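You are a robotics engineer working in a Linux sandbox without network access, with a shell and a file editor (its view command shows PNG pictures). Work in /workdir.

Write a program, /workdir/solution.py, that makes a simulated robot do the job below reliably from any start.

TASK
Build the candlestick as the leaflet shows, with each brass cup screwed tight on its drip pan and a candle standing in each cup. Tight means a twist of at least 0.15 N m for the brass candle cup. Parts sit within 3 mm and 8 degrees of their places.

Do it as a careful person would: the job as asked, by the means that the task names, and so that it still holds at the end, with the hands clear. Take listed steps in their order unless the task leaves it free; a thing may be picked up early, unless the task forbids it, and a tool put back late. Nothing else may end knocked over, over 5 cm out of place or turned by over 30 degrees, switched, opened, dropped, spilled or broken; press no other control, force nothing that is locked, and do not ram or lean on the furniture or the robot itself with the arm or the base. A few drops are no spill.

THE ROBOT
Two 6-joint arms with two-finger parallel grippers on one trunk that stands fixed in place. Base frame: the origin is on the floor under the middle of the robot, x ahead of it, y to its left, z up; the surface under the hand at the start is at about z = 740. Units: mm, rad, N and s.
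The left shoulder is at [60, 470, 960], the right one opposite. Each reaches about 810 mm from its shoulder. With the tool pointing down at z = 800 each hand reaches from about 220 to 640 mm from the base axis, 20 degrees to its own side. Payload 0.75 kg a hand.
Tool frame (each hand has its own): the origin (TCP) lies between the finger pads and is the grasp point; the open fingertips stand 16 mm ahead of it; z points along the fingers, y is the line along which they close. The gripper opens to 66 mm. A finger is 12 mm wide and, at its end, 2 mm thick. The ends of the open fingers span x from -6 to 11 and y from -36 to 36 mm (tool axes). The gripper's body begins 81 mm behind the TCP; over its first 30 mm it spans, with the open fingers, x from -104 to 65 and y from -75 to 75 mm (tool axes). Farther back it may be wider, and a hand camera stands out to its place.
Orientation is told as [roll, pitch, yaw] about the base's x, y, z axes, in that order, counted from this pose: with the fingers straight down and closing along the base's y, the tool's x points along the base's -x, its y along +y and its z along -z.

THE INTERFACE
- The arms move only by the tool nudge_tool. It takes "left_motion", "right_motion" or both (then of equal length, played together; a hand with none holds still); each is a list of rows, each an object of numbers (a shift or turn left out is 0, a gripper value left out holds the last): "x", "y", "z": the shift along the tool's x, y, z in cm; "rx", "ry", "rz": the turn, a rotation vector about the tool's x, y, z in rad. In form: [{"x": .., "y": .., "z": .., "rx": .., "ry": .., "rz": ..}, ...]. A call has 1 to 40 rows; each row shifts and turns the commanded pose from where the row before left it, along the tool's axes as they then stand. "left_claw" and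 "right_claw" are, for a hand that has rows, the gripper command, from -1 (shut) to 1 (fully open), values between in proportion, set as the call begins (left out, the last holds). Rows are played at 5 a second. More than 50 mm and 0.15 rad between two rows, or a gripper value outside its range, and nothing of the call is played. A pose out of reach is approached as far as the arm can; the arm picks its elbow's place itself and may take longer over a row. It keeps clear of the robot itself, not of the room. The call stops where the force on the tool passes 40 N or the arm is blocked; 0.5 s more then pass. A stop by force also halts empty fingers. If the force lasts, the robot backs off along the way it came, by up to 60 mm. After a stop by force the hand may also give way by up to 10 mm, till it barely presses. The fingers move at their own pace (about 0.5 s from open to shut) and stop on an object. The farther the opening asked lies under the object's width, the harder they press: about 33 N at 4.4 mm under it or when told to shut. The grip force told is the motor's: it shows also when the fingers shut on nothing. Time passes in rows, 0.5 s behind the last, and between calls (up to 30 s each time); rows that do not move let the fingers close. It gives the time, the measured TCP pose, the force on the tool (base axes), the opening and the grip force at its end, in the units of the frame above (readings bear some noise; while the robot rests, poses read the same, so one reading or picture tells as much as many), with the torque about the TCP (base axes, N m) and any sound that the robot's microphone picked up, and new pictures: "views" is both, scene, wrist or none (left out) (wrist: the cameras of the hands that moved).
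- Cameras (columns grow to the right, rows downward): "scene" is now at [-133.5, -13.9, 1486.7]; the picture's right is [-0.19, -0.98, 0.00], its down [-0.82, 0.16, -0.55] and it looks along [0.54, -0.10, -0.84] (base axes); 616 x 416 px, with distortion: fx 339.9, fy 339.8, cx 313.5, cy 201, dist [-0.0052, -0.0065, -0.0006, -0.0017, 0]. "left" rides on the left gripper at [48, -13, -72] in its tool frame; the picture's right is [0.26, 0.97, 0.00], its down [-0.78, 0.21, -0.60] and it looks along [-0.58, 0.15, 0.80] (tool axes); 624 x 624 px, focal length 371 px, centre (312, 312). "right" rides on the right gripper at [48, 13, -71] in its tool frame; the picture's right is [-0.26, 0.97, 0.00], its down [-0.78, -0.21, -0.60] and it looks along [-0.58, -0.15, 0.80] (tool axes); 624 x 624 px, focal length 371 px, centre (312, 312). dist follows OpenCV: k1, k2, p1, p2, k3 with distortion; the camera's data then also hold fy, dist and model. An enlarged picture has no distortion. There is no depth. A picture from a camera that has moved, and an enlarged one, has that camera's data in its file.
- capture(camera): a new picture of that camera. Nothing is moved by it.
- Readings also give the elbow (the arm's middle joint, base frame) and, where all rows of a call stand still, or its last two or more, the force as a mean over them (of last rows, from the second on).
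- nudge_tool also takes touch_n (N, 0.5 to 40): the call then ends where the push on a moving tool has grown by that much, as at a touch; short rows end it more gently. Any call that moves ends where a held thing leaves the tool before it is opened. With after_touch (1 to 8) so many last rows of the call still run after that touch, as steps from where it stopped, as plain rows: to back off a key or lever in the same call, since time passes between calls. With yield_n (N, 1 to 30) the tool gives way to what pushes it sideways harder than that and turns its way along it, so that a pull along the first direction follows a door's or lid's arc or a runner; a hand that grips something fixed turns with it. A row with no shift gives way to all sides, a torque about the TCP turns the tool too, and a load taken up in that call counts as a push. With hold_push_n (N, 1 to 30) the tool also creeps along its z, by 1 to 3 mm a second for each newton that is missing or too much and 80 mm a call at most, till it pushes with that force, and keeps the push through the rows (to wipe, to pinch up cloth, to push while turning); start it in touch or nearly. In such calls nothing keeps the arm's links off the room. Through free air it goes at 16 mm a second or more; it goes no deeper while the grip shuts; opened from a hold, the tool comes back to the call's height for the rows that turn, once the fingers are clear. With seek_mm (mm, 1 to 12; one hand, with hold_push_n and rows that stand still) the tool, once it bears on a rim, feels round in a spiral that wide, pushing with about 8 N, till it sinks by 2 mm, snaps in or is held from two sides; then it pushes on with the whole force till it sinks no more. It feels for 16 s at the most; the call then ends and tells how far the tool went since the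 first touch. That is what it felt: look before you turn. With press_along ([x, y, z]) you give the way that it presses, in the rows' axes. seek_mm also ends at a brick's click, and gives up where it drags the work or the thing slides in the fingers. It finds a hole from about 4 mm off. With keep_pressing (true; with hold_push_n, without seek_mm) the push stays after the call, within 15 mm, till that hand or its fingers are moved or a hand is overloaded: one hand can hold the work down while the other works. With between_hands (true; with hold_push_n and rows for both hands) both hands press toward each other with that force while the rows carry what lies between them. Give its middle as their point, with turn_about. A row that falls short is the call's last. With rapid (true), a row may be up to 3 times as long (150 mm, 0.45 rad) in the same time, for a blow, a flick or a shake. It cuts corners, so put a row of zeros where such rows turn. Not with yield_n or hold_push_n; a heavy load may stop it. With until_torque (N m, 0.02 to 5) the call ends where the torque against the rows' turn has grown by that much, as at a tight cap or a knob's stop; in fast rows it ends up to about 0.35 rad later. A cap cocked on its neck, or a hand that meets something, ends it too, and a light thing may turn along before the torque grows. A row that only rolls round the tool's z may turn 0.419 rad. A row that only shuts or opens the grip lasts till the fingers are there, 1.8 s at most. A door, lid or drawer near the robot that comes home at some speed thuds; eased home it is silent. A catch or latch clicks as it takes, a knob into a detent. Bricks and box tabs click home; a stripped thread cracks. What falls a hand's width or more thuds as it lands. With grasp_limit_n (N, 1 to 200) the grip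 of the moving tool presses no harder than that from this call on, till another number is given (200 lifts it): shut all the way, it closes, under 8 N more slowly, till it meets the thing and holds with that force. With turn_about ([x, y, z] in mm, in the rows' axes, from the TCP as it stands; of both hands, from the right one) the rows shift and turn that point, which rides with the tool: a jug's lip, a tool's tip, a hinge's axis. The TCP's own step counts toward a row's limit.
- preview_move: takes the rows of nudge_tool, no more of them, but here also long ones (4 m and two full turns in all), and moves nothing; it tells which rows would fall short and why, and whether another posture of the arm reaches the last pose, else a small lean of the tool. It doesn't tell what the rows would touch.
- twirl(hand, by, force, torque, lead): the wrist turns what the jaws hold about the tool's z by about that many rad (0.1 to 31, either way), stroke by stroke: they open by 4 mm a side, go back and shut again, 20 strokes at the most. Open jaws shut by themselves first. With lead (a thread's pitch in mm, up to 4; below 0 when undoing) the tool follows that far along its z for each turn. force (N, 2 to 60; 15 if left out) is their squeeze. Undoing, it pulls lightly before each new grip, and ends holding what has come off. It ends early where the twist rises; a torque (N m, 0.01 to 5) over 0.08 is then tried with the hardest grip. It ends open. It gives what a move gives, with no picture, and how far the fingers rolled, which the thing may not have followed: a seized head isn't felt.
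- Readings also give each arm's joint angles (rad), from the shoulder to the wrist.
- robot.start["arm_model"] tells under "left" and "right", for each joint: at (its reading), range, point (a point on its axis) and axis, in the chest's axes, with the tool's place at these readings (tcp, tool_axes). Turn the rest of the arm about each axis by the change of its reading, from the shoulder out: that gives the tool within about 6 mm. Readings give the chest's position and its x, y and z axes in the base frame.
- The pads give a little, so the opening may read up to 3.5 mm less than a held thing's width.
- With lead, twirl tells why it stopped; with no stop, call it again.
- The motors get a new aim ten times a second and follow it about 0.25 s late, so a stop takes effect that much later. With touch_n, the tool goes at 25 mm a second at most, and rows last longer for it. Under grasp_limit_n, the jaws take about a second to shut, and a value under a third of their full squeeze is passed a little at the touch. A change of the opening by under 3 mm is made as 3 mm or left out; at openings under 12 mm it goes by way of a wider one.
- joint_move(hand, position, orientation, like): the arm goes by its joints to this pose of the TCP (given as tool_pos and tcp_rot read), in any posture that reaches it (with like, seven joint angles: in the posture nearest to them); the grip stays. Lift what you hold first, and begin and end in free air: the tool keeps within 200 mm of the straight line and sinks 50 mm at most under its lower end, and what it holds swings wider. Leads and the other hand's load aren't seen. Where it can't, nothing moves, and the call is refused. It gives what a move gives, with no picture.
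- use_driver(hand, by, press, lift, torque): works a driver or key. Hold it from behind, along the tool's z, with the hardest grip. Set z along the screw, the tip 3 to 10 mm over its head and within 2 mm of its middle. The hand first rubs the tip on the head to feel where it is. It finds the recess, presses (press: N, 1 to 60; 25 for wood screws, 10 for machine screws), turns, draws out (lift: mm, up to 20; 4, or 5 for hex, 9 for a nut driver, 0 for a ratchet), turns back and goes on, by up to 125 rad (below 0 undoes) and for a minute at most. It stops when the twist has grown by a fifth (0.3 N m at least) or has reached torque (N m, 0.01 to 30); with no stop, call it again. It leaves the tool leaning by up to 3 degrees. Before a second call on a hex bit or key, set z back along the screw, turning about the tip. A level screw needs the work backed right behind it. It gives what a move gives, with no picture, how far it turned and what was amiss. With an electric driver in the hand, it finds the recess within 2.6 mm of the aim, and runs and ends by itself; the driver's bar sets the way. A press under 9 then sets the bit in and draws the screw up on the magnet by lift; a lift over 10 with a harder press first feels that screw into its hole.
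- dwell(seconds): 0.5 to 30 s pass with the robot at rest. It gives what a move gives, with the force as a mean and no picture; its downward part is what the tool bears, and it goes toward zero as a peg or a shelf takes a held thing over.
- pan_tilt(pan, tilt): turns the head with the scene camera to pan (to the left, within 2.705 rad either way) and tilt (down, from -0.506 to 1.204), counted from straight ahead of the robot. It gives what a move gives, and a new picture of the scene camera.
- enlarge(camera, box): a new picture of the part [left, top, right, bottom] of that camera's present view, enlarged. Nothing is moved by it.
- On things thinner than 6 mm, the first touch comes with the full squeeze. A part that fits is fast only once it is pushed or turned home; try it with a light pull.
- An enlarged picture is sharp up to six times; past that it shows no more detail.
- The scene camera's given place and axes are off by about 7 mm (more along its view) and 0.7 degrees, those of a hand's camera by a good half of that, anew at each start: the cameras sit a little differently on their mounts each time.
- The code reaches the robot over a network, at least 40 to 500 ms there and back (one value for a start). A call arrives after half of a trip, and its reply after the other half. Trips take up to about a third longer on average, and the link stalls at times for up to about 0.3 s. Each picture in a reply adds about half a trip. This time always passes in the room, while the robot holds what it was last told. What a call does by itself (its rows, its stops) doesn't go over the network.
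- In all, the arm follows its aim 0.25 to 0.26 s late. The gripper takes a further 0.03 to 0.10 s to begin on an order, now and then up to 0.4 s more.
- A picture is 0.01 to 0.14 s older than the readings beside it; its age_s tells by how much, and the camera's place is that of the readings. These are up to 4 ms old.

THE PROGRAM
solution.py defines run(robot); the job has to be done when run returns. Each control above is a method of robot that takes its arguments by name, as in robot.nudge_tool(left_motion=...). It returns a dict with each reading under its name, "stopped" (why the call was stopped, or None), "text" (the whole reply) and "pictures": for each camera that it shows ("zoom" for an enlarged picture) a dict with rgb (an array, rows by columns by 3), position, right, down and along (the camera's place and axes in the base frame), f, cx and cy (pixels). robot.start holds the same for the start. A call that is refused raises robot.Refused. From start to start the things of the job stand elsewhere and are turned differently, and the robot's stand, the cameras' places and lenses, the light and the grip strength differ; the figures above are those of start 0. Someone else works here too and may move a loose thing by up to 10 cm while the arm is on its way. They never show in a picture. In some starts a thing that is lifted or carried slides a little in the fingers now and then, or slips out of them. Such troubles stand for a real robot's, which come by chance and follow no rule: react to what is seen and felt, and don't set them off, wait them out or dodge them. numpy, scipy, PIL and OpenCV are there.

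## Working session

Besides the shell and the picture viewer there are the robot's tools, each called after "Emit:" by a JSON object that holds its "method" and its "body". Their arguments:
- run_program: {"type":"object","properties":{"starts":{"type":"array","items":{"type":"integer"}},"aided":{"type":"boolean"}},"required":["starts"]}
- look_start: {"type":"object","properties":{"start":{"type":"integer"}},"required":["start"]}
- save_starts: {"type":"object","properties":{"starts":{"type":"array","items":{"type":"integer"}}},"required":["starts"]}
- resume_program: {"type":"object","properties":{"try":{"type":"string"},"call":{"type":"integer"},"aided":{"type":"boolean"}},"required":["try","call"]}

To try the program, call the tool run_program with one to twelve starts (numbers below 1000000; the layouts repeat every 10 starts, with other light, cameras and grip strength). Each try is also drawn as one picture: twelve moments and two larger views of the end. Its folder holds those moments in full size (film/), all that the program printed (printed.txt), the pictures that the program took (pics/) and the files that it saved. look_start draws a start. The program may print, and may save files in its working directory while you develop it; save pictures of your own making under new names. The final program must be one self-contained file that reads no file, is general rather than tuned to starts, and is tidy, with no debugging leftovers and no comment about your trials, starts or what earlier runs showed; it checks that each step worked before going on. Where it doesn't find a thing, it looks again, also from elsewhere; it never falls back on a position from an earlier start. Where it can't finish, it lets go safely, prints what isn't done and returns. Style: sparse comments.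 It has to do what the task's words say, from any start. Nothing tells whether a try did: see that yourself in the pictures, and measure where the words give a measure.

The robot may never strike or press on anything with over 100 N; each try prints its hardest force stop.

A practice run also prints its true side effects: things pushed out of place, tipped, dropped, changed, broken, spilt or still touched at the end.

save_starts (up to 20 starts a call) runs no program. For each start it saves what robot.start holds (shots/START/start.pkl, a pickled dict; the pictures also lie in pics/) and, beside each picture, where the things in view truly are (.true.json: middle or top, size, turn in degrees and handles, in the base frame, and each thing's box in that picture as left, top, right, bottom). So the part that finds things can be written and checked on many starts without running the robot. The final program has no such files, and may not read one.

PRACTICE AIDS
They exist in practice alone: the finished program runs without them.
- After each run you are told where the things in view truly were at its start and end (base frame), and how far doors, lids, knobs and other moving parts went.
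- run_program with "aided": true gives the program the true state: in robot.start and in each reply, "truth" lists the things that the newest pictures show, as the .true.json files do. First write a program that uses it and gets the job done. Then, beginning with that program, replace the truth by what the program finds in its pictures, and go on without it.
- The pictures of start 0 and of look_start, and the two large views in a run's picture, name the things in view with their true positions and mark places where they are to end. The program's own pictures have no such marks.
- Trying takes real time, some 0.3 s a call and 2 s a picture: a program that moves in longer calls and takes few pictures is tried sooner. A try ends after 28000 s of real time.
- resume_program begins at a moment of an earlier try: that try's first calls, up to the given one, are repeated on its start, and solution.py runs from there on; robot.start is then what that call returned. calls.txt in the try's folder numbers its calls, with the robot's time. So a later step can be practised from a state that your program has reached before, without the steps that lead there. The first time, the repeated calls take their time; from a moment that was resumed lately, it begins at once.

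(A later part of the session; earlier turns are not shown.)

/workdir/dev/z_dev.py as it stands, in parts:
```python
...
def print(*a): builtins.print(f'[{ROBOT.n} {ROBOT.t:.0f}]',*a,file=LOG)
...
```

Emit:
{"method": "run_program", "body": {"starts": [300,301,302,303,304,305,306,307,308,309,310,311]}}

```text
start 300: the program ran to its end; ended at 2061 s after 995 calls; force stops 0; side effects: none; picture: runs/040_start300/film.png
truly, at the start (base frame, mm): candlestick foot middle [556.0, -28.0, 819.0], turned -9.0 degrees; iron ball middle [675.0, -402.0, 760.0], turned 21.0 degrees; long candle arm middle [310.0, -45.0, 769.0], turned -90.0 degrees; brass spacer middle [622.0, -162.0, 757.0], turned -176.0 degrees; short candle arm middle [377.0, 124.0, 767.0], turned 175.0 degrees; drip pan middle [345.0, 299.0, 745.0], turned 69.0 degrees; beeswax candle middle [377.0, -75.0, 779.0], turned -37.0 degrees; drip pan middle [626.0, 253.0, 745.0], turned -19.0 degrees; beeswax candle middle [344.0, -313.0, 779.0], turned 104.0 degrees; drip pan middle [529.0, 264.0, 745.0], turned 25.0 degrees; beeswax candle middle [526.0, -342.0, 779.0], turned -162.0 degrees; drip pan middle [387.0, 200.0, 745.0], turned 64.0 degrees; beeswax candle middle [481.0, -221.0, 779.0], turned -45.0 degrees; drip pan middle [534.0, 181.0, 745.0], turned -3.0 degrees; beeswax candle middle [517.0, -134.0, 779.0], turned -18.0 degrees; brass candle cup middle [404.0, 29.0, 753.0], turned -19.0 degrees
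truly, at the end (base frame, mm): candlestick foot middle [323.0, -54.0, 819.0], turned -6.0 degrees; long candle arm middle [323.0, -54.0, 800.0], turned -96.0 degrees; brass spacer middle [323.0, -54.0, 835.0], turned -94.0 degrees; short candle arm middle [323.0, -54.0, 856.0], turned 173.0 degrees; drip pan middle [311.0, -172.0, 821.0], turned -21.0 degrees; beeswax candle middle [336.0, 64.0, 873.0], turned -133.0 degrees; drip pan middle [324.0, -54.0, 889.0], turned -54.0 degrees; beeswax candle middle [310.0, -171.0, 873.0], turned -98.0 degrees; drip pan middle [242.0, -45.0, 869.0], turned -136.0 degrees; beeswax candle middle [242.0, -44.0, 921.0], turned 11.0 degrees; drip pan middle [335.0, 63.0, 821.0], turned 44.0 degrees; beeswax candle middle [404.0, -64.0, 921.0], turned 54.0 degrees; drip pan middle [405.0, -63.0, 869.0], turned 52.0 degrees; beeswax candle middle [323.0, -54.0, 941.0], turned -129.0 degrees; brass candle cup middle [336.0, 63.0, 836.0], turned 110.0 degrees; brass candle cup middle [323.0, -54.0, 904.0], turned -132.0 degrees
The candlestick is built.

start 301: the program ran to its end; ended at 2536 s after 1195 calls; force stops 0; side effects: none; picture: runs/040_start301/film.png
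truly, at the start (base frame, mm): candlestick foot middle [536.0, 153.0, 819.0], turned -73.0 degrees; iron ball middle [517.0, -20.0, 760.0], turned -104.0 degrees; long candle arm middle [378.0, 114.0, 769.0], turned 67.0 degrees; brass spacer middle [383.0, -95.0, 757.0], turned -159.0 degrees; short candle arm middle [726.0, 365.0, 767.0], turned 28.0 degrees; drip pan middle [350.0, 441.0, 745.0], turned -80.0 degrees; beeswax candle middle [529.0, -264.0, 779.0], turned -38.0 degrees; drip pan middle [315.0, 334.0, 745.0], turned -96.0 degrees; beeswax candle middle [319.0, -43.0, 779.0], turned -9.0 degrees; drip pan middle [471.0, 309.0, 745.0], turned 38.0 degrees; beeswax candle middle [431.0, -118.0, 779.0], turned 130.0 degrees; drip pan middle [556.0, 311.0, 745.0], turned -179.0 degrees; beeswax candle middle [480.0, -201.0, 779.0], turned 49.0 degrees; drip pan middle [663.0, 510.0, 745.0], turned -159.0 degrees; beeswax candle middle [469.0, -243.0, 779.0], turned 13.0 degrees; brass candle cup middle [286.0, -160.0, 753.0], turned 62.0 degrees
truly, at the end (base frame, mm): candlestick foot middle [326.0, 50.0, 819.0], turned -40.0 degrees; iron ball middle [326.0, 50.0, 782.0], turned -40.0 degrees; long candle arm middle [326.0, 50.0, 800.0], turned 142.0 degrees; brass spacer middle [326.0, 50.0, 835.0], turned -37.0 degrees; short candle arm middle [327.0, 50.0, 856.0], turned 51.0 degrees; drip pan middle [327.0, 51.0, 889.0], turned 91.0 degrees; beeswax candle middle [378.0, 115.0, 921.0], turned -107.0 degrees; drip pan middle [419.0, -22.0, 821.0], turned 90.0 degrees; beeswax candle middle [233.0, 123.0, 873.0], turned 10.0 degrees; drip pan middle [233.0, 122.0, 821.0], turned 15.0 degrees; beeswax candle middle [420.0, -21.0, 873.0],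 turned 141.0 degrees; drip pan middle [276.0, -14.0, 869.0], turned 125.0 degrees; beeswax candle middle [276.0, -14.0, 921.0], turned 99.0 degrees; drip pan middle [379.0, 114.0, 869.0], turned 12.0 degrees; beeswax candle middle [326.0, 51.0, 941.0], turned -27.0 degrees; brass candle cup middle [420.0, -22.0, 836.0], turned -19.0 degrees
Trying again: the right hand was stopped: stopped in row 4 (right hand): the held thing left the tool; the commanded pose is now the measured one.
Trying again: the cup slipped out of the fingers.
The candlestick is built.

start 302: the program ran to its end; ended at 1960 s after 1083 calls; force stops 0; side effects: none; picture: runs/040_start302/film.png
truly, at the start (base frame, mm): candlestick foot middle [489.0, 87.0, 819.0], turned -93.0 degrees; iron ball middle [459.0, -17.0, 760.0], turned 1.0 degrees; long candle arm middle [328.0, -79.0, 769.0], turned -103.0 degrees; brass spacer middle [529.0, -233.0, 757.0], turned 167.0 degrees; short candle arm middle [690.0, 440.0, 767.0], turned 49.0 degrees; drip pan middle [339.0, 240.0, 745.0], turned 174.0 degrees; beeswax candle middle [644.0, -240.0, 779.0], turned 122.0 degrees; drip pan middle [413.0, 327.0, 745.0], turned -3.0 degrees; beeswax candle middle [597.0, 74.0, 779.0], turned 114.0 degrees; drip pan middle [325.0, 326.0, 745.0], turned 4.0 degrees; beeswax candle middle [601.0, 23.0, 779.0], turned -144.0 degrees; drip pan middle [375.0, 128.0, 745.0], turned -178.0 degrees; beeswax candle middle [509.0, -70.0, 779.0], turned -98.0 degrees; drip pan middle [555.0, 253.0, 745.0], turned -71.0 degrees; beeswax candle middle [484.0, -284.0, 779.0], turned -148.0 degrees; brass candle cup middle [522.0, -149.0, 753.0], turned -126.0 degrees
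truly, at the end (base frame, mm): candlestick foot middle [343.0, 1.0, 819.0], turned -54.0 degrees; iron ball middle [343.0, 1.0, 782.0], turned 39.0 degrees; long candle arm middle [343.0, 1.0, 800.0], turned 35.0 degrees; brass spacer middle [343.0, 1.0, 835.0], turned 122.0 degrees; short candle arm middle [342.0, 1.0, 856.0], turned -55.0 degrees; drip pan middle [342.0, 1.0, 889.0], turned -179.0 degrees; beeswax candle middle [295.0, 68.0, 921.0], turned -143.0 degrees; drip pan middle [440.0, 69.0, 821.0], turned 62.0 degrees; beeswax candle middle [246.0, -66.0, 873.0], turned 148.0 degrees; drip pan middle [246.0, -65.0, 821.0], turned 80.0 degrees; beeswax candle middle [390.0, -66.0, 921.0], turned -168.0 degrees; drip pan middle [295.0, 68.0, 869.0], turned -100.0 degrees; beeswax candle middle [343.0, 1.0, 941.0], turned -78.0 degrees; drip pan middle [391.0, -66.0, 869.0], turned -169.0 degrees; beeswax candle middle [440.0, 69.0, 873.0], turned -161.0 degrees; brass candle cup middle [246.0, -66.0, 836.0], turned 154.0 degrees
The candlestick is built.

start 303: the program ran to its end; ended at 2212 s after 1133 calls; force stops 0; side effects: none; picture: runs/040_start303/film.png
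truly, at the start (base frame, mm): candlestick foot middle [556.0, -15.0, 819.0], turned -78.0 degrees; iron ball middle [733.0, -261.0, 760.0], turned -75.0 degrees; long candle arm middle [374.0, -46.0, 769.0], turned -120.0 degrees; brass spacer middle [706.0, -192.0, 757.0], turned -45.0 degrees; short candle arm middle [671.0, 298.0, 767.0], turned -63.0 degrees; drip pan middle [439.0, 322.0, 745.0], turned 0.0 degrees; beeswax candle middle [515.0, -213.0, 779.0], turned 179.0 degrees; drip pan middle [563.0, 179.0, 745.0], turned -101.0 degrees; beeswax candle middle [395.0, -310.0, 779.0], turned -133.0 degrees; drip pan middle [366.0, 149.0, 745.0], turned 158.0 degrees; beeswax candle middle [696.0, -86.0, 779.0], turned -50.0 degrees; drip pan middle [471.0, 135.0, 745.0], turned -168.0 degrees; beeswax candle middle [480.0, -372.0, 779.0], turned -12.0 degrees; drip pan middle [552.0, 310.0, 745.0], turned -112.0 degrees; beeswax candle middle [567.0, -325.0, 779.0], turned -45.0 degrees; brass candle cup middle [454.0, -264.0, 753.0], turned -176.0 degrees
truly, at the end (base frame, mm): candlestick foot middle [365.0, -56.0, 819.0], turned -115.0 degrees; iron ball middle [366.0, -56.0, 782.0], turned -117.0 degrees; long candle arm middle [365.0, -56.0, 800.0], turned -23.0 degrees; brass spacer middle [365.0, -56.0, 835.0], turned 70.0 degrees; short candle arm middle [365.0, -56.0, 856.0], turned -114.0 degrees; drip pan middle [333.0, -132.0, 869.0], turned -143.0 degrees; beeswax candle middle [398.0, 19.0, 921.0], turned 126.0 degrees; drip pan middle [365.0, -56.0, 889.0], turned -127.0 degrees; beeswax candle middle [474.0, -101.0, 873.0], turned 85.0 degrees; drip pan middle [475.0, -101.0, 821.0], turned 169.0 degrees; beeswax candle middle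 [333.0, -131.0, 921.0], turned 127.0 degrees; drip pan middle [257.0, -11.0, 821.0], turned 155.0 degrees; beeswax candle middle [257.0, -10.0, 873.0], turned -65.0 degrees; drip pan middle [397.0, 19.0, 869.0], turned -17.0 degrees; beeswax candle middle [365.0, -55.0, 941.0], turned 21.0 degrees; brass candle cup middle [365.0, -56.0, 904.0], turned -95.0 degrees
Trying again: the left hand was stopped: stopped in row 4 (left hand): the held thing left the tool; the commanded pose is now the measured one.
Trying again: the pan slipped out of the fingers.
The candlestick is built.

start 304: the program ran to its end; ended at 1168 s after 543 calls; force stops 0; side effects: none; picture: runs/040_start304/film.png
truly, at the start (base frame, mm): candlestick foot middle [487.0, -15.0, 819.0], turned -88.0 degrees; iron ball middle [376.0, -31.0, 760.0], turned 141.0 degrees; long candle arm middle [307.0, -26.0, 769.0], turned -88.0 degrees; brass spacer middle [467.0, -115.0, 757.0], turned 50.0 degrees; short candle arm middle [628.0, 161.0, 767.0], turned 72.0 degrees; drip pan middle [608.0, 334.0, 745.0], turned 48.0 degrees; beeswax candle middle [501.0, 83.0, 779.0], turned -56.0 degrees; drip pan middle [537.0, 190.0, 745.0], turned -22.0 degrees; beeswax candle middle [714.0, -303.0, 779.0], turned 37.0 degrees; drip pan middle [512.0, 287.0, 745.0], turned -112.0 degrees; beeswax candle middle [600.0, -63.0, 779.0], turned 20.0 degrees; drip pan middle [289.0, 168.0, 745.0], turned -140.0 degrees; beeswax candle middle [390.0, -296.0, 779.0], turned 152.0 degrees; drip pan middle [381.0, 299.0, 745.0], turned -38.0 degrees; beeswax candle middle [287.0, -277.0, 779.0], turned -40.0 degrees; brass candle cup middle [373.0, 117.0, 753.0], turned -45.0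 degrees
truly, at the end (base frame, mm): candlestick foot middle [332.0, -26.0, 819.0], turned -48.0 degrees; iron ball middle [332.0, -26.0, 782.0], turned 131.0 degrees; long candle arm middle [332.0, -26.0, 800.0], turned -138.0 degrees; brass spacer middle [333.0, -26.0, 835.0], turned 41.0 degrees; short candle arm middle [332.0, -26.0, 857.0], turned 132.0 degrees; drip pan middle [564.0, 224.0, 752.0], turned 13.0 degrees; beeswax candle middle [455.0, 216.0, 779.0], turned 44.0 degrees; drip pan middle [537.0, 190.0, 745.0], turned -22.0 degrees; beeswax candle middle [714.0, -303.0, 779.0], turned 37.0 degrees; drip pan middle [512.0, 287.0, 745.0], turned -112.0 degrees; beeswax candle middle [346.0, -231.0, 779.0], turned -160.0 degrees; drip pan middle [245.0, -105.0, 821.0], turned -54.0 degrees; beeswax candle middle [390.0, -296.0, 779.0], turned 152.0 degrees; drip pan middle [381.0, 299.0, 745.0], turned -38.0 degrees; beeswax candle middle [287.0, -277.0, 779.0], turned -40.0 degrees; brass candle cup middle [543.0, 381.0, 757.0], turned 15.0 degrees
Trying again: the left hand was stopped: stopped in row 9 (left hand): the held thing left the tool; the commanded pose is now the measured one.
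Trying again: the pan slipped out of the fingers.
Trying again: the pan is not found.
Trying again: the pan is not found.
Stopping: the pan is not found.
Not done: pan, pan, pan, pan, cup, cup, cup, cup, cup, candle, candle, candle, candle, candle.

start 305: the program ran to its end; ended at 2055 s after 1086 calls; force stops 0; side effects: none; picture: runs/040_start305/film.png
truly, at the start (base frame, mm): candlestick foot middle [571.0, 80.0, 819.0], turned -103.0 degrees; iron ball middle [509.0, -205.0, 760.0], turned 97.0 degrees; long candle arm middle [305.0, 47.0, 769.0], turned 93.0 degrees; brass spacer middle [691.0, -145.0, 757.0], turned 103.0 degrees; short candle arm middle [611.0, 401.0, 767.0], turned 105.0 degrees; drip pan middle [508.0, 395.0, 745.0], turned 28.0 degrees; beeswax candle middle [453.0, 0.0, 779.0], turned 68.0 degrees; drip pan middle [305.0, 238.0, 745.0], turned 166.0 degrees; beeswax candle middle [367.0, 78.0, 779.0], turned -141.0 degrees; drip pan middle [613.0, 221.0, 745.0], turned -58.0 degrees; beeswax candle middle [469.0, -58.0, 779.0], turned -73.0 degrees; drip pan middle [513.0, 260.0, 745.0], turned 162.0 degrees; beeswax candle middle [535.0, -27.0, 779.0], turned 71.0 degrees; drip pan middle [395.0, 241.0, 745.0], turned 123.0 degrees; beeswax candle middle [428.0, -250.0, 779.0], turned 94.0 degrees; brass candle cup middle [305.0, -269.0, 753.0], turned 89.0 degrees
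truly, at the end (base frame, mm): candlestick foot middle [315.0, -2.0, 819.0], turned -64.0 degrees; iron ball middle [315.0, -1.0, 782.0], turned 27.0 degrees; long candle arm middle [315.0, -2.0, 800.0], turned 118.0 degrees; brass spacer middle [315.0, -2.0, 835.0], turned -61.0 degrees; short candle arm middle [315.0, -2.0, 856.0], turned -153.0 degrees; drip pan middle [243.0, -39.0, 869.0], turned 70.0 degrees; beeswax candle middle [371.0, -106.0, 873.0], turned 82.0 degrees; drip pan middle [260.0, 102.0, 821.0], turned 120.0 degrees; beeswax candle middle [242.0, -40.0, 921.0], turned -21.0 degrees; drip pan middle [315.0, -1.0, 889.0], turned -150.0 degrees; beeswax candle middle [316.0, -2.0, 941.0], turned 145.0 degrees; drip pan middle [371.0, -106.0, 821.0], turned 24.0 degrees; beeswax candle middle [388.0, 36.0, 921.0], turned 90.0 degrees; drip pan middle [389.0, 36.0, 869.0], turned -150.0 degrees; beeswax candle middle [260.0, 103.0, 873.0], turned 32.0 degrees; brass candle cup middle [260.0, 103.0, 836.0], turned -161.0 degrees
Trying again: the right hand was stopped: stopped in row 4 (right hand): the held thing left the tool; the commanded pose is now the measured one.
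Trying again: the spacer slipped out of the fingers.
Trying again: the right hand was stopped: stopped in row 4 (right hand): the held thing left the tool; the commanded pose is now the measured one.
Trying again: the spacer slipped out of the fingers.
The candlestick is built.

start 306: the program ran to its end; ended at 2213 s after 1062 calls; force stops 0; side effects: none; picture: runs/040_start306/film.png
truly, at the start (base frame, mm): candlestick foot middle [513.0, 58.0, 819.0], turned -8.0 degrees; iron ball middle [389.0, -83.0, 760.0], turned -83.0 degrees; long candle arm middle [344.0, 152.0, 769.0], turned -89.0 degrees; brass spacer middle [284.0, -216.0, 757.0], turned -99.0 degrees; short candle arm middle [569.0, 194.0, 767.0], turned -161.0 degrees; drip pan middle [556.0, 456.0, 745.0], turned -173.0 degrees; beeswax candle middle [421.0, 253.0, 779.0], turned -108.0 degrees; drip pan middle [557.0, 329.0, 745.0], turned 64.0 degrees; beeswax candle middle [517.0, -75.0, 779.0], turned -142.0 degrees; drip pan middle [292.0, 337.0, 745.0], turned -94.0 degrees; beeswax candle middle [653.0, -142.0, 779.0], turned -84.0 degrees; drip pan middle [650.0, 330.0, 745.0], turned -106.0 degrees; beeswax candle middle [713.0, -192.0, 779.0], turned 12.0 degrees; drip pan middle [459.0, 333.0, 745.0], turned -131.0 degrees; beeswax candle middle [293.0, -166.0, 779.0], turned -11.0 degrees; brass candle cup middle [398.0, 101.0, 753.0], turned 169.0 degrees
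truly, at the end (base frame, mm): candlestick foot middle [314.0, 23.0, 819.0], turned -54.0 degrees; iron ball middle [314.0, 22.0, 782.0], turned -145.0 degrees; long candle arm middle [314.0, 23.0, 800.0], turned 126.0 degrees; brass spacer middle [314.0, 23.0, 835.0], turned -52.0 degrees; short candle arm middle [314.0, 23.0, 856.0], turned 36.0 degrees; drip pan middle [248.0, -26.0, 869.0], turned -1.0 degrees; beeswax candle middle [383.0, -73.0, 873.0], turned -57.0 degrees; drip pan middle [244.0, 118.0, 821.0], turned 27.0 degrees; beeswax candle middle [379.0, 72.0, 921.0], turned 179.0 degrees; drip pan middle [383.0, -72.0, 821.0], turned -10.0 degrees; beeswax candle middle [314.0, 23.0, 941.0], turned -77.0 degrees; drip pan middle [314.0, 23.0, 889.0], turned 156.0 degrees; beeswax candle middle [248.0, -26.0, 921.0], turned -26.0 degrees; drip pan middle [379.0, 71.0, 869.0], turned 55.0 degrees; beeswax candle middle [245.0, 119.0, 873.0], turned -111.0 degrees; brass candle cup middle [380.0, 71.0, 884.0], turned 157.0 degrees
Trying again: the cup is not where it was.
The candlestick is built.

start 307: the program ran to its end; ended at 2202 s after 1062 calls; force stops 0; side effects: none; picture: runs/040_start307/film.png
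truly, at the start (base frame, mm): candlestick foot middle [549.0, 200.0, 819.0], turned 4.0 degrees; iron ball middle [513.0, -133.0, 760.0], turned 132.0 degrees; long candle arm middle [309.0, 80.0, 769.0], turned -90.0 degrees; brass spacer middle [444.0, -131.0, 757.0], turned 49.0 degrees; short candle arm middle [762.0, 381.0, 767.0], turned -32.0 degrees; drip pan middle [258.0, 475.0, 745.0], turned -65.0 degrees; beeswax candle middle [504.0, 54.0, 779.0], turned -68.0 degrees; drip pan middle [382.0, 340.0, 745.0], turned 176.0 degrees; beeswax candle middle [462.0, -190.0, 779.0], turned 175.0 degrees; drip pan middle [427.0, 243.0, 745.0], turned 69.0 degrees; beeswax candle middle [423.0, -31.0, 779.0], turned -16.0 degrees; drip pan middle [409.0, 148.0, 745.0], turned -166.0 degrees; beeswax candle middle [629.0, 65.0, 779.0], turned -11.0 degrees; drip pan middle [575.0, 318.0, 745.0], turned -112.0 degrees; beeswax candle middle [573.0, 83.0, 779.0], turned -117.0 degrees; brass candle cup middle [469.0, -21.0, 753.0], turned 0.0 degrees
truly, at the end (base frame, mm): candlestick foot middle [323.0, 1.0, 819.0], turned -30.0 degrees; iron ball middle [324.0, 1.0, 782.0], turned -121.0 degrees; long candle arm middle [323.0, 1.0, 800.0], turned -119.0 degrees; brass spacer middle [323.0, 1.0, 835.0], turned 154.0 degrees; short candle arm middle [323.0, 1.0, 856.0], turned -30.0 degrees; drip pan middle [252.0, 42.0, 869.0], turned 54.0 degrees; beeswax candle middle [266.0, -103.0, 873.0], turned -7.0 degrees; drip pan middle [394.0, -40.0, 869.0], turned 102.0 degrees; beeswax candle middle [252.0, 42.0, 921.0], turned 176.0 degrees; drip pan middle [380.0, 104.0, 821.0], turned -66.0 degrees; beeswax candle middle [381.0, 104.0, 873.0], turned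 150.0 degrees; drip pan middle [266.0, -102.0, 821.0], turned -75.0 degrees; beeswax candle middle [324.0, 0.0, 941.0], turned -115.0 degrees; drip pan middle [323.0, 1.0, 889.0], turned -143.0 degrees; beeswax candle middle [394.0, -41.0, 921.0], turned -133.0 degrees; brass candle cup middle [323.0, 1.0, 904.0], turned 46.0 degrees
The candlestick is built.

start 308: the program ran to its end; ended at 2329 s after 1062 calls; force stops 0; side effects: none; picture: runs/040_start308/film.png
truly, at the start (base frame, mm): candlestick foot middle [487.0, -88.0, 819.0], turned -91.0 degrees; iron ball middle [664.0, -411.0, 760.0], turned 66.0 degrees; long candle arm middle [297.0, -78.0, 769.0], turned -88.0 degrees; brass spacer middle [317.0, -453.0, 757.0], turned 73.0 degrees; short candle arm middle [600.0, 87.0, 767.0], turned 68.0 degrees; drip pan middle [406.0, 156.0, 745.0], turned 59.0 degrees; beeswax candle middle [294.0, -341.0, 779.0], turned -58.0 degrees; drip pan middle [305.0, 163.0, 745.0], turned 26.0 degrees; beeswax candle middle [617.0, -88.0, 779.0], turned 167.0 degrees; drip pan middle [413.0, 242.0, 745.0], turned -92.0 degrees; beeswax candle middle [404.0, -249.0, 779.0], turned -34.0 degrees; drip pan middle [410.0, 29.0, 745.0], turned -18.0 degrees; beeswax candle middle [440.0, -205.0, 779.0], turned -86.0 degrees; drip pan middle [489.0, 173.0, 745.0], turned 76.0 degrees; beeswax candle middle [443.0, -321.0, 779.0], turned -99.0 degrees; brass candle cup middle [363.0, -136.0, 753.0], turned 75.0 degrees
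truly, at the end (base frame, mm): candlestick foot middle [393.0, -27.0, 819.0], turned -131.0 degrees; iron ball middle [393.0, -26.0, 782.0], turned 138.0 degrees; long candle arm middle [393.0, -27.0, 800.0], turned -130.0 degrees; brass spacer middle [393.0, -27.0, 835.0], turned -129.0 degrees; short candle arm middle [393.0, -26.0, 856.0], turned 139.0 degrees; drip pan middle [454.0, -81.0, 869.0], turned -44.0 degrees; beeswax candle middle [470.0, 64.0, 873.0], turned -173.0 degrees; drip pan middle [470.0, 64.0, 821.0], turned -165.0 degrees; beeswax candle middle [393.0, -26.0, 941.0], turned -131.0 degrees; drip pan middle [331.0, 27.0, 869.0], turned -178.0 degrees; beeswax candle middle [331.0, 28.0, 921.0], turned 15.0 degrees; drip pan middle [317.0, -116.0, 821.0], turned 60.0 degrees; beeswax candle middle [455.0, -80.0, 921.0], turned -168.0 degrees; drip pan middle [392.0, -26.0, 889.0], turned 139.0 degrees; beeswax candle middle [317.0, -116.0, 873.0], turned -171.0 degrees; brass candle cup middle [470.0, 63.0, 836.0], turned -117.0 degrees
The candlestick is built.

start 309: the program ran to its end; ended at 2184 s after 1079 calls; force stops 0; side effects: none; picture: runs/040_start309/film.png
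truly, at the start (base frame, mm): candlestick foot middle [481.0, -106.0, 819.0], turned -93.0 degrees; iron ball middle [606.0, -159.0, 760.0], turned 160.0 degrees; long candle arm middle [269.0, -146.0, 769.0], turned -90.0 degrees; brass spacer middle [469.0, -278.0, 757.0], turned 170.0 degrees; short candle arm middle [690.0, 244.0, 767.0], turned -106.0 degrees; drip pan middle [413.0, 43.0, 745.0], turned 8.0 degrees; beeswax candle middle [631.0, 25.0, 779.0], turned -37.0 degrees; drip pan middle [308.0, 240.0, 745.0], turned 17.0 degrees; beeswax candle middle [283.0, -451.0, 779.0], turned -32.0 degrees; drip pan middle [536.0, 11.0, 745.0], turned -94.0 degrees; beeswax candle middle [672.0, -472.0, 779.0], turned -22.0 degrees; drip pan middle [471.0, 190.0, 745.0], turned 69.0 degrees; beeswax candle middle [655.0, -343.0, 779.0], turned 175.0 degrees; drip pan middle [570.0, 164.0, 745.0], turned 13.0 degrees; beeswax candle middle [516.0, -359.0, 779.0], turned 78.0 degrees; brass candle cup middle [348.0, -104.0, 753.0], turned -71.0 degrees
truly, at the end (base frame, mm): candlestick foot middle [360.0, -49.0, 819.0], turned -117.0 degrees; iron ball middle [360.0, -49.0, 782.0], turned -117.0 degrees; long candle arm middle [360.0, -49.0, 800.0], turned 155.0 degrees; brass spacer middle [360.0, -49.0, 835.0], turned 157.0 degrees; short candle arm middle [360.0, -49.0, 856.0], turned -116.0 degrees; drip pan middle [360.0, -49.0, 889.0], turned -146.0 degrees; beeswax candle middle [467.0, -100.0, 873.0], turned -93.0 degrees; drip pan middle [254.0, 2.0, 821.0], turned 156.0 degrees; beeswax candle middle [396.0, 25.0, 921.0], turned -130.0 degrees; drip pan middle [467.0, -99.0, 821.0], turned -120.0 degrees; beeswax candle middle [360.0, -49.0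, 941.0], turned 102.0 degrees; drip pan middle [396.0, 25.0, 869.0], turned 177.0 degrees; beeswax candle middle [324.0, -122.0, 921.0], turned -122.0 degrees; drip pan middle [323.0, -123.0, 869.0], turned -74.0 degrees; beeswax candle middle [253.0, 2.0, 873.0], turned 53.0 degrees; brass candle cup middle [396.0, 25.0, 884.0], turned 123.0 degrees
Trying again: the fingers did not shut on the foot.
Trying again: the right hand was stopped: stopped in row 4 (right hand): the held thing left the tool; the commanded pose is now the measured one.
Trying again: the cup slipped out of the fingers.
The candlestick is built.

start 310: the program ran to its end; ended at 1854 s after 1010 calls; force stops 0; side effects: none; picture: runs/040_start310/film.png
truly, at the start (base frame, mm): candlestick foot middle [556.0, -27.0, 819.0], turned -9.0 degrees; iron ball middle [675.0, -402.0, 760.0], turned 21.0 degrees; long candle arm middle [310.0, -45.0, 769.0], turned -90.0 degrees; brass spacer middle [622.0, -161.0, 757.0], turned -176.0 degrees; short candle arm middle [377.0, 124.0, 767.0], turned 175.0 degrees; drip pan middle [345.0, 299.0, 745.0], turned 69.0 degrees; beeswax candle middle [377.0, -75.0, 779.0], turned -37.0 degrees; drip pan middle [626.0, 253.0, 745.0], turned -19.0 degrees; beeswax candle middle [344.0, -312.0, 779.0], turned 104.0 degrees; drip pan middle [529.0, 264.0, 745.0], turned 25.0 degrees; beeswax candle middle [526.0, -342.0, 779.0], turned -162.0 degrees; drip pan middle [387.0, 200.0, 745.0], turned 64.0 degrees; beeswax candle middle [481.0, -221.0, 779.0], turned -45.0 degrees; drip pan middle [534.0, 181.0, 745.0], turned -3.0 degrees; beeswax candle middle [517.0, -134.0, 779.0], turned -18.0 degrees; brass candle cup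 middle [404.0, 29.0, 753.0], turned -19.0 degrees
truly, at the end (base frame, mm): candlestick foot middle [339.0, -2.0, 819.0], turned -32.0 degrees; iron ball middle [339.0, -2.0, 782.0], turned 146.0 degrees; long candle arm middle [339.0, -2.0, 800.0], turned -32.0 degrees; brass spacer middle [339.0, -2.0, 835.0], turned 153.0 degrees; short candle arm middle [339.0, -2.0, 856.0], turned 58.0 degrees; drip pan middle [338.0, -2.0, 889.0], turned -103.0 degrees; beeswax candle middle [439.0, -64.0, 873.0], turned 36.0 degrees; drip pan middle [383.0, 67.0, 869.0], turned -141.0 degrees; beeswax candle middle [238.0, 60.0, 873.0], turned 13.0 degrees; drip pan middle [295.0, -72.0, 869.0], turned 97.0 degrees; beeswax candle middle [339.0, -2.0, 941.0], turned 120.0 degrees; drip pan middle [439.0, -64.0, 821.0], turned -42.0 degrees; beeswax candle middle [383.0, 68.0, 921.0], turned -77.0 degrees; drip pan middle [239.0, 60.0, 821.0], turned 56.0 degrees; beeswax candle middle [295.0, -71.0, 921.0], turned 40.0 degrees; brass candle cup middle [382.0, 67.0, 884.0], turned -128.0 degrees
Trying again: the fingers did not shut on the foot.
The candlestick is built.

start 311: the program ran to its end; ended at 2078 s after 1119 calls; force stops 0; side effects: none; picture: runs/040_start311/film.png
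truly, at the start (base frame, mm): candlestick foot middle [536.0, 152.0, 819.0], turned -73.0 degrees; iron ball middle [517.0, -20.0, 760.0], turned -104.0 degrees; long candle arm middle [378.0, 114.0, 769.0], turned 67.0 degrees; brass spacer middle [383.0, -95.0, 757.0], turned -159.0 degrees; short candle arm middle [726.0, 365.0, 767.0], turned 28.0 degrees; drip pan middle [351.0, 441.0, 745.0], turned -80.0 degrees; beeswax candle middle [529.0, -264.0, 779.0], turned -38.0 degrees; drip pan middle [316.0, 334.0, 745.0], turned -96.0 degrees; beeswax candle middle [319.0, -43.0, 779.0], turned -9.0 degrees; drip pan middle [471.0, 309.0, 745.0], turned 38.0 degrees; beeswax candle middle [431.0, -118.0, 779.0], turned 130.0 degrees; drip pan middle [556.0, 310.0, 745.0], turned -179.0 degrees; beeswax candle middle [480.0, -201.0, 779.0], turned 49.0 degrees; drip pan middle [663.0, 510.0, 745.0], turned -159.0 degrees; beeswax candle middle [468.0, -243.0, 779.0], turned 13.0 degrees; brass candle cup middle [286.0, -161.0, 753.0], turned 62.0 degrees
truly, at the end (base frame, mm): candlestick foot middle [335.0, 52.0, 819.0], turned -81.0 degrees; iron ball middle [335.0, 52.0, 782.0], turned -81.0 degrees; long candle arm middle [335.0, 52.0, 800.0], turned 100.0 degrees; short candle arm middle [335.0, 52.0, 856.0], turned 9.0 degrees; drip pan middle [254.0, 39.0, 869.0], turned -131.0 degrees; beeswax candle middle [354.0, -65.0, 873.0], turned 74.0 degrees; drip pan middle [416.0, 65.0, 869.0], turned 109.0 degrees; beeswax candle middle [315.0, 168.0, 873.0], turned -42.0 degrees; drip pan middle [355.0, -65.0, 821.0], turned -171.0 degrees; beeswax candle middle [416.0, 65.0, 921.0], turned 79.0 degrees; drip pan middle [315.0, 168.0, 821.0], turned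 26.0 degrees; beeswax candle middle [336.0, 53.0, 941.0], turned 54.0 degrees; drip pan middle [335.0, 52.0, 889.0], turned -104.0 degrees; beeswax candle middle [254.0, 40.0, 921.0], turned -38.0 degrees; brass candle cup middle [335.0, 52.0, 904.0], turned -176.0 degrees; brass candle cup middle [355.0, -64.0, 836.0], turned 102.0 degrees
Trying again: the right hand was stopped: stopped in row 11 (right hand): the held thing left the tool; the commanded pose is now the measured one.
Trying again: the cup slipped out of the fingers.
Trying again: the left hand was stopped: stopped in row 4 (left hand): the held thing left the tool; the commanded pose is now the measured one.
Trying again: the cup slipped out of the fingers.
The candlestick is built.
```

```bash
cd /workdir && ls runs/040_start304 runs/040_start304/film && ls runs/040_start304/pics | wc -l && python3 -c "
import cv2
print(cv2.imread('runs/040_start300/film.png').shape)"; tail -5 runs/040_start304/calls.txt | cut -c1-160; grep -an "left the tool" runs/040_start304/calls.txt | cut -c1-200
```

```text
runs/040_start304:
calls.txt
film
film.png
pics
printed.txt
solution.py

runs/040_start304/film:
00_0s.png
01_51s.png
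02_103s.png
03_146s.png
04_220s.png
05_281s.png
06_391s.png
07_484s.png
08_669s.png
09_916s.png
10_1015s.png
11_1168s.png
330
(1000, 1280, 3)
539 1155.8 s nudge_tool
540 1159.6 s nudge_tool
541 1162.6 s nudge_tool
542 1165.4 s nudge_tool
543 1168.1 s nudge_tool
```

View /workdir/runs/040_start304/film.png

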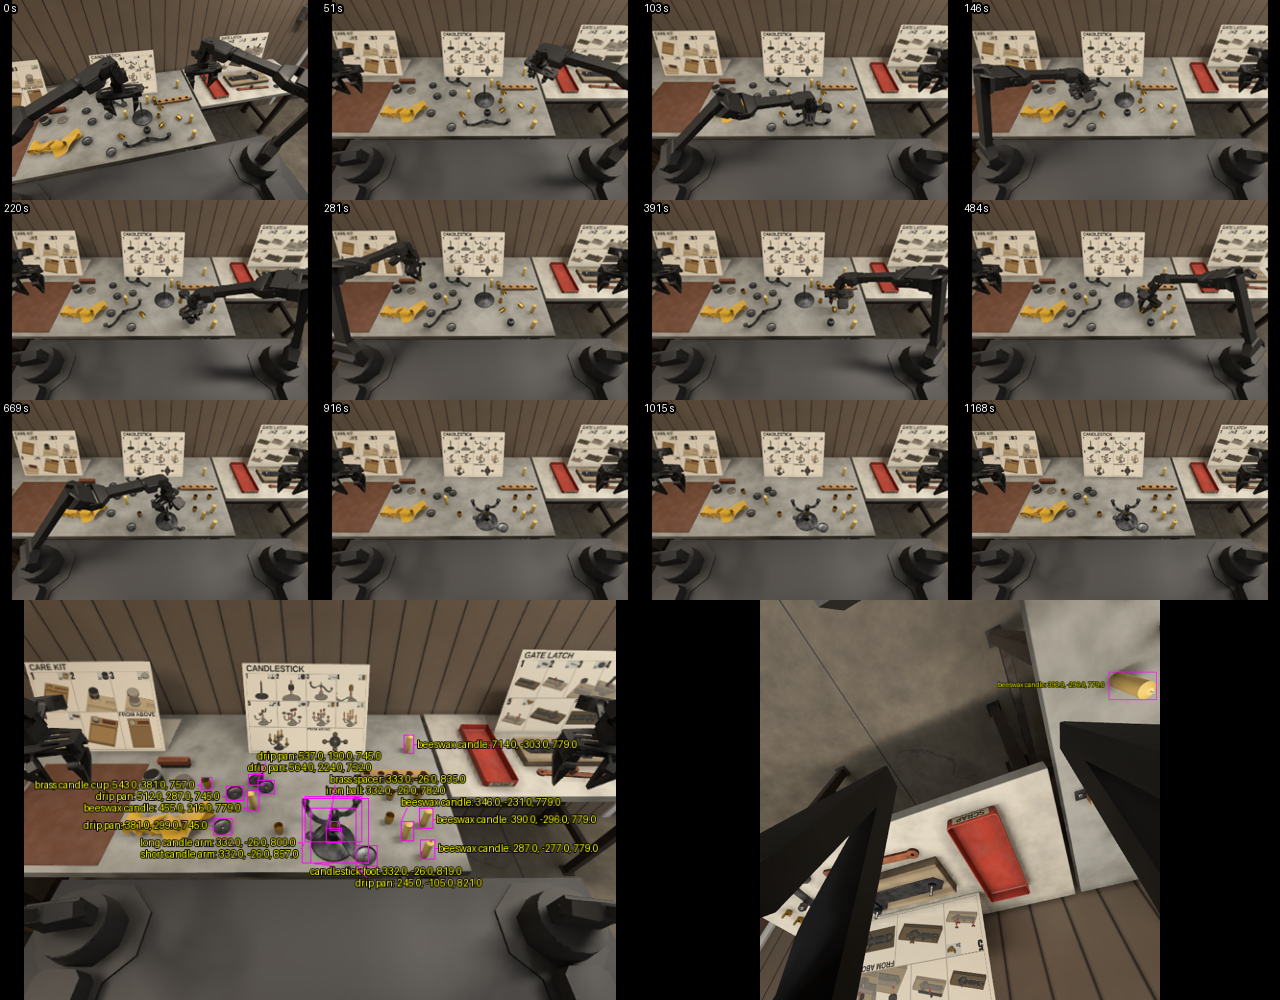

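```bash
cd /workdir; ls runs | tail -15; ls runs/040_start300 runs/040_start300/film; cmp solution.py final_C.py && wc solution.py; cat runs/040_start304/printed.txt | tail -30
```

```text
039_start209
039_start210
039_start211
040_start300
040_start301
040_start302
040_start303
040_start304
040_start305
040_start306
040_start307
040_start308
040_start309
040_start310
040_start311
runs/040_start300:
calls.txt
film
film.png
pics
printed.txt
solution.py

runs/040_start300/film:
00_0s.png
01_63s.png
02_133s.png
03_213s.png
04_332s.png
05_513s.png
06_706s.png
07_981s.png
08_1217s.png
09_1499s.png
10_1750s.png
11_2061s.png
  2696  17576 139675 solution.py
Trying again: the left hand was stopped: stopped in row 9 (left hand): the held thing left the tool; the commanded pose is now the measured one.
Trying again: the pan slipped out of the fingers.
Trying again: the pan is not found.
Trying again: the pan is not found.
Stopping: the pan is not found.
Not done: pan, pan, pan, pan, cup, cup, cup, cup, cup, candle, candle, candle, candle, candle.
```

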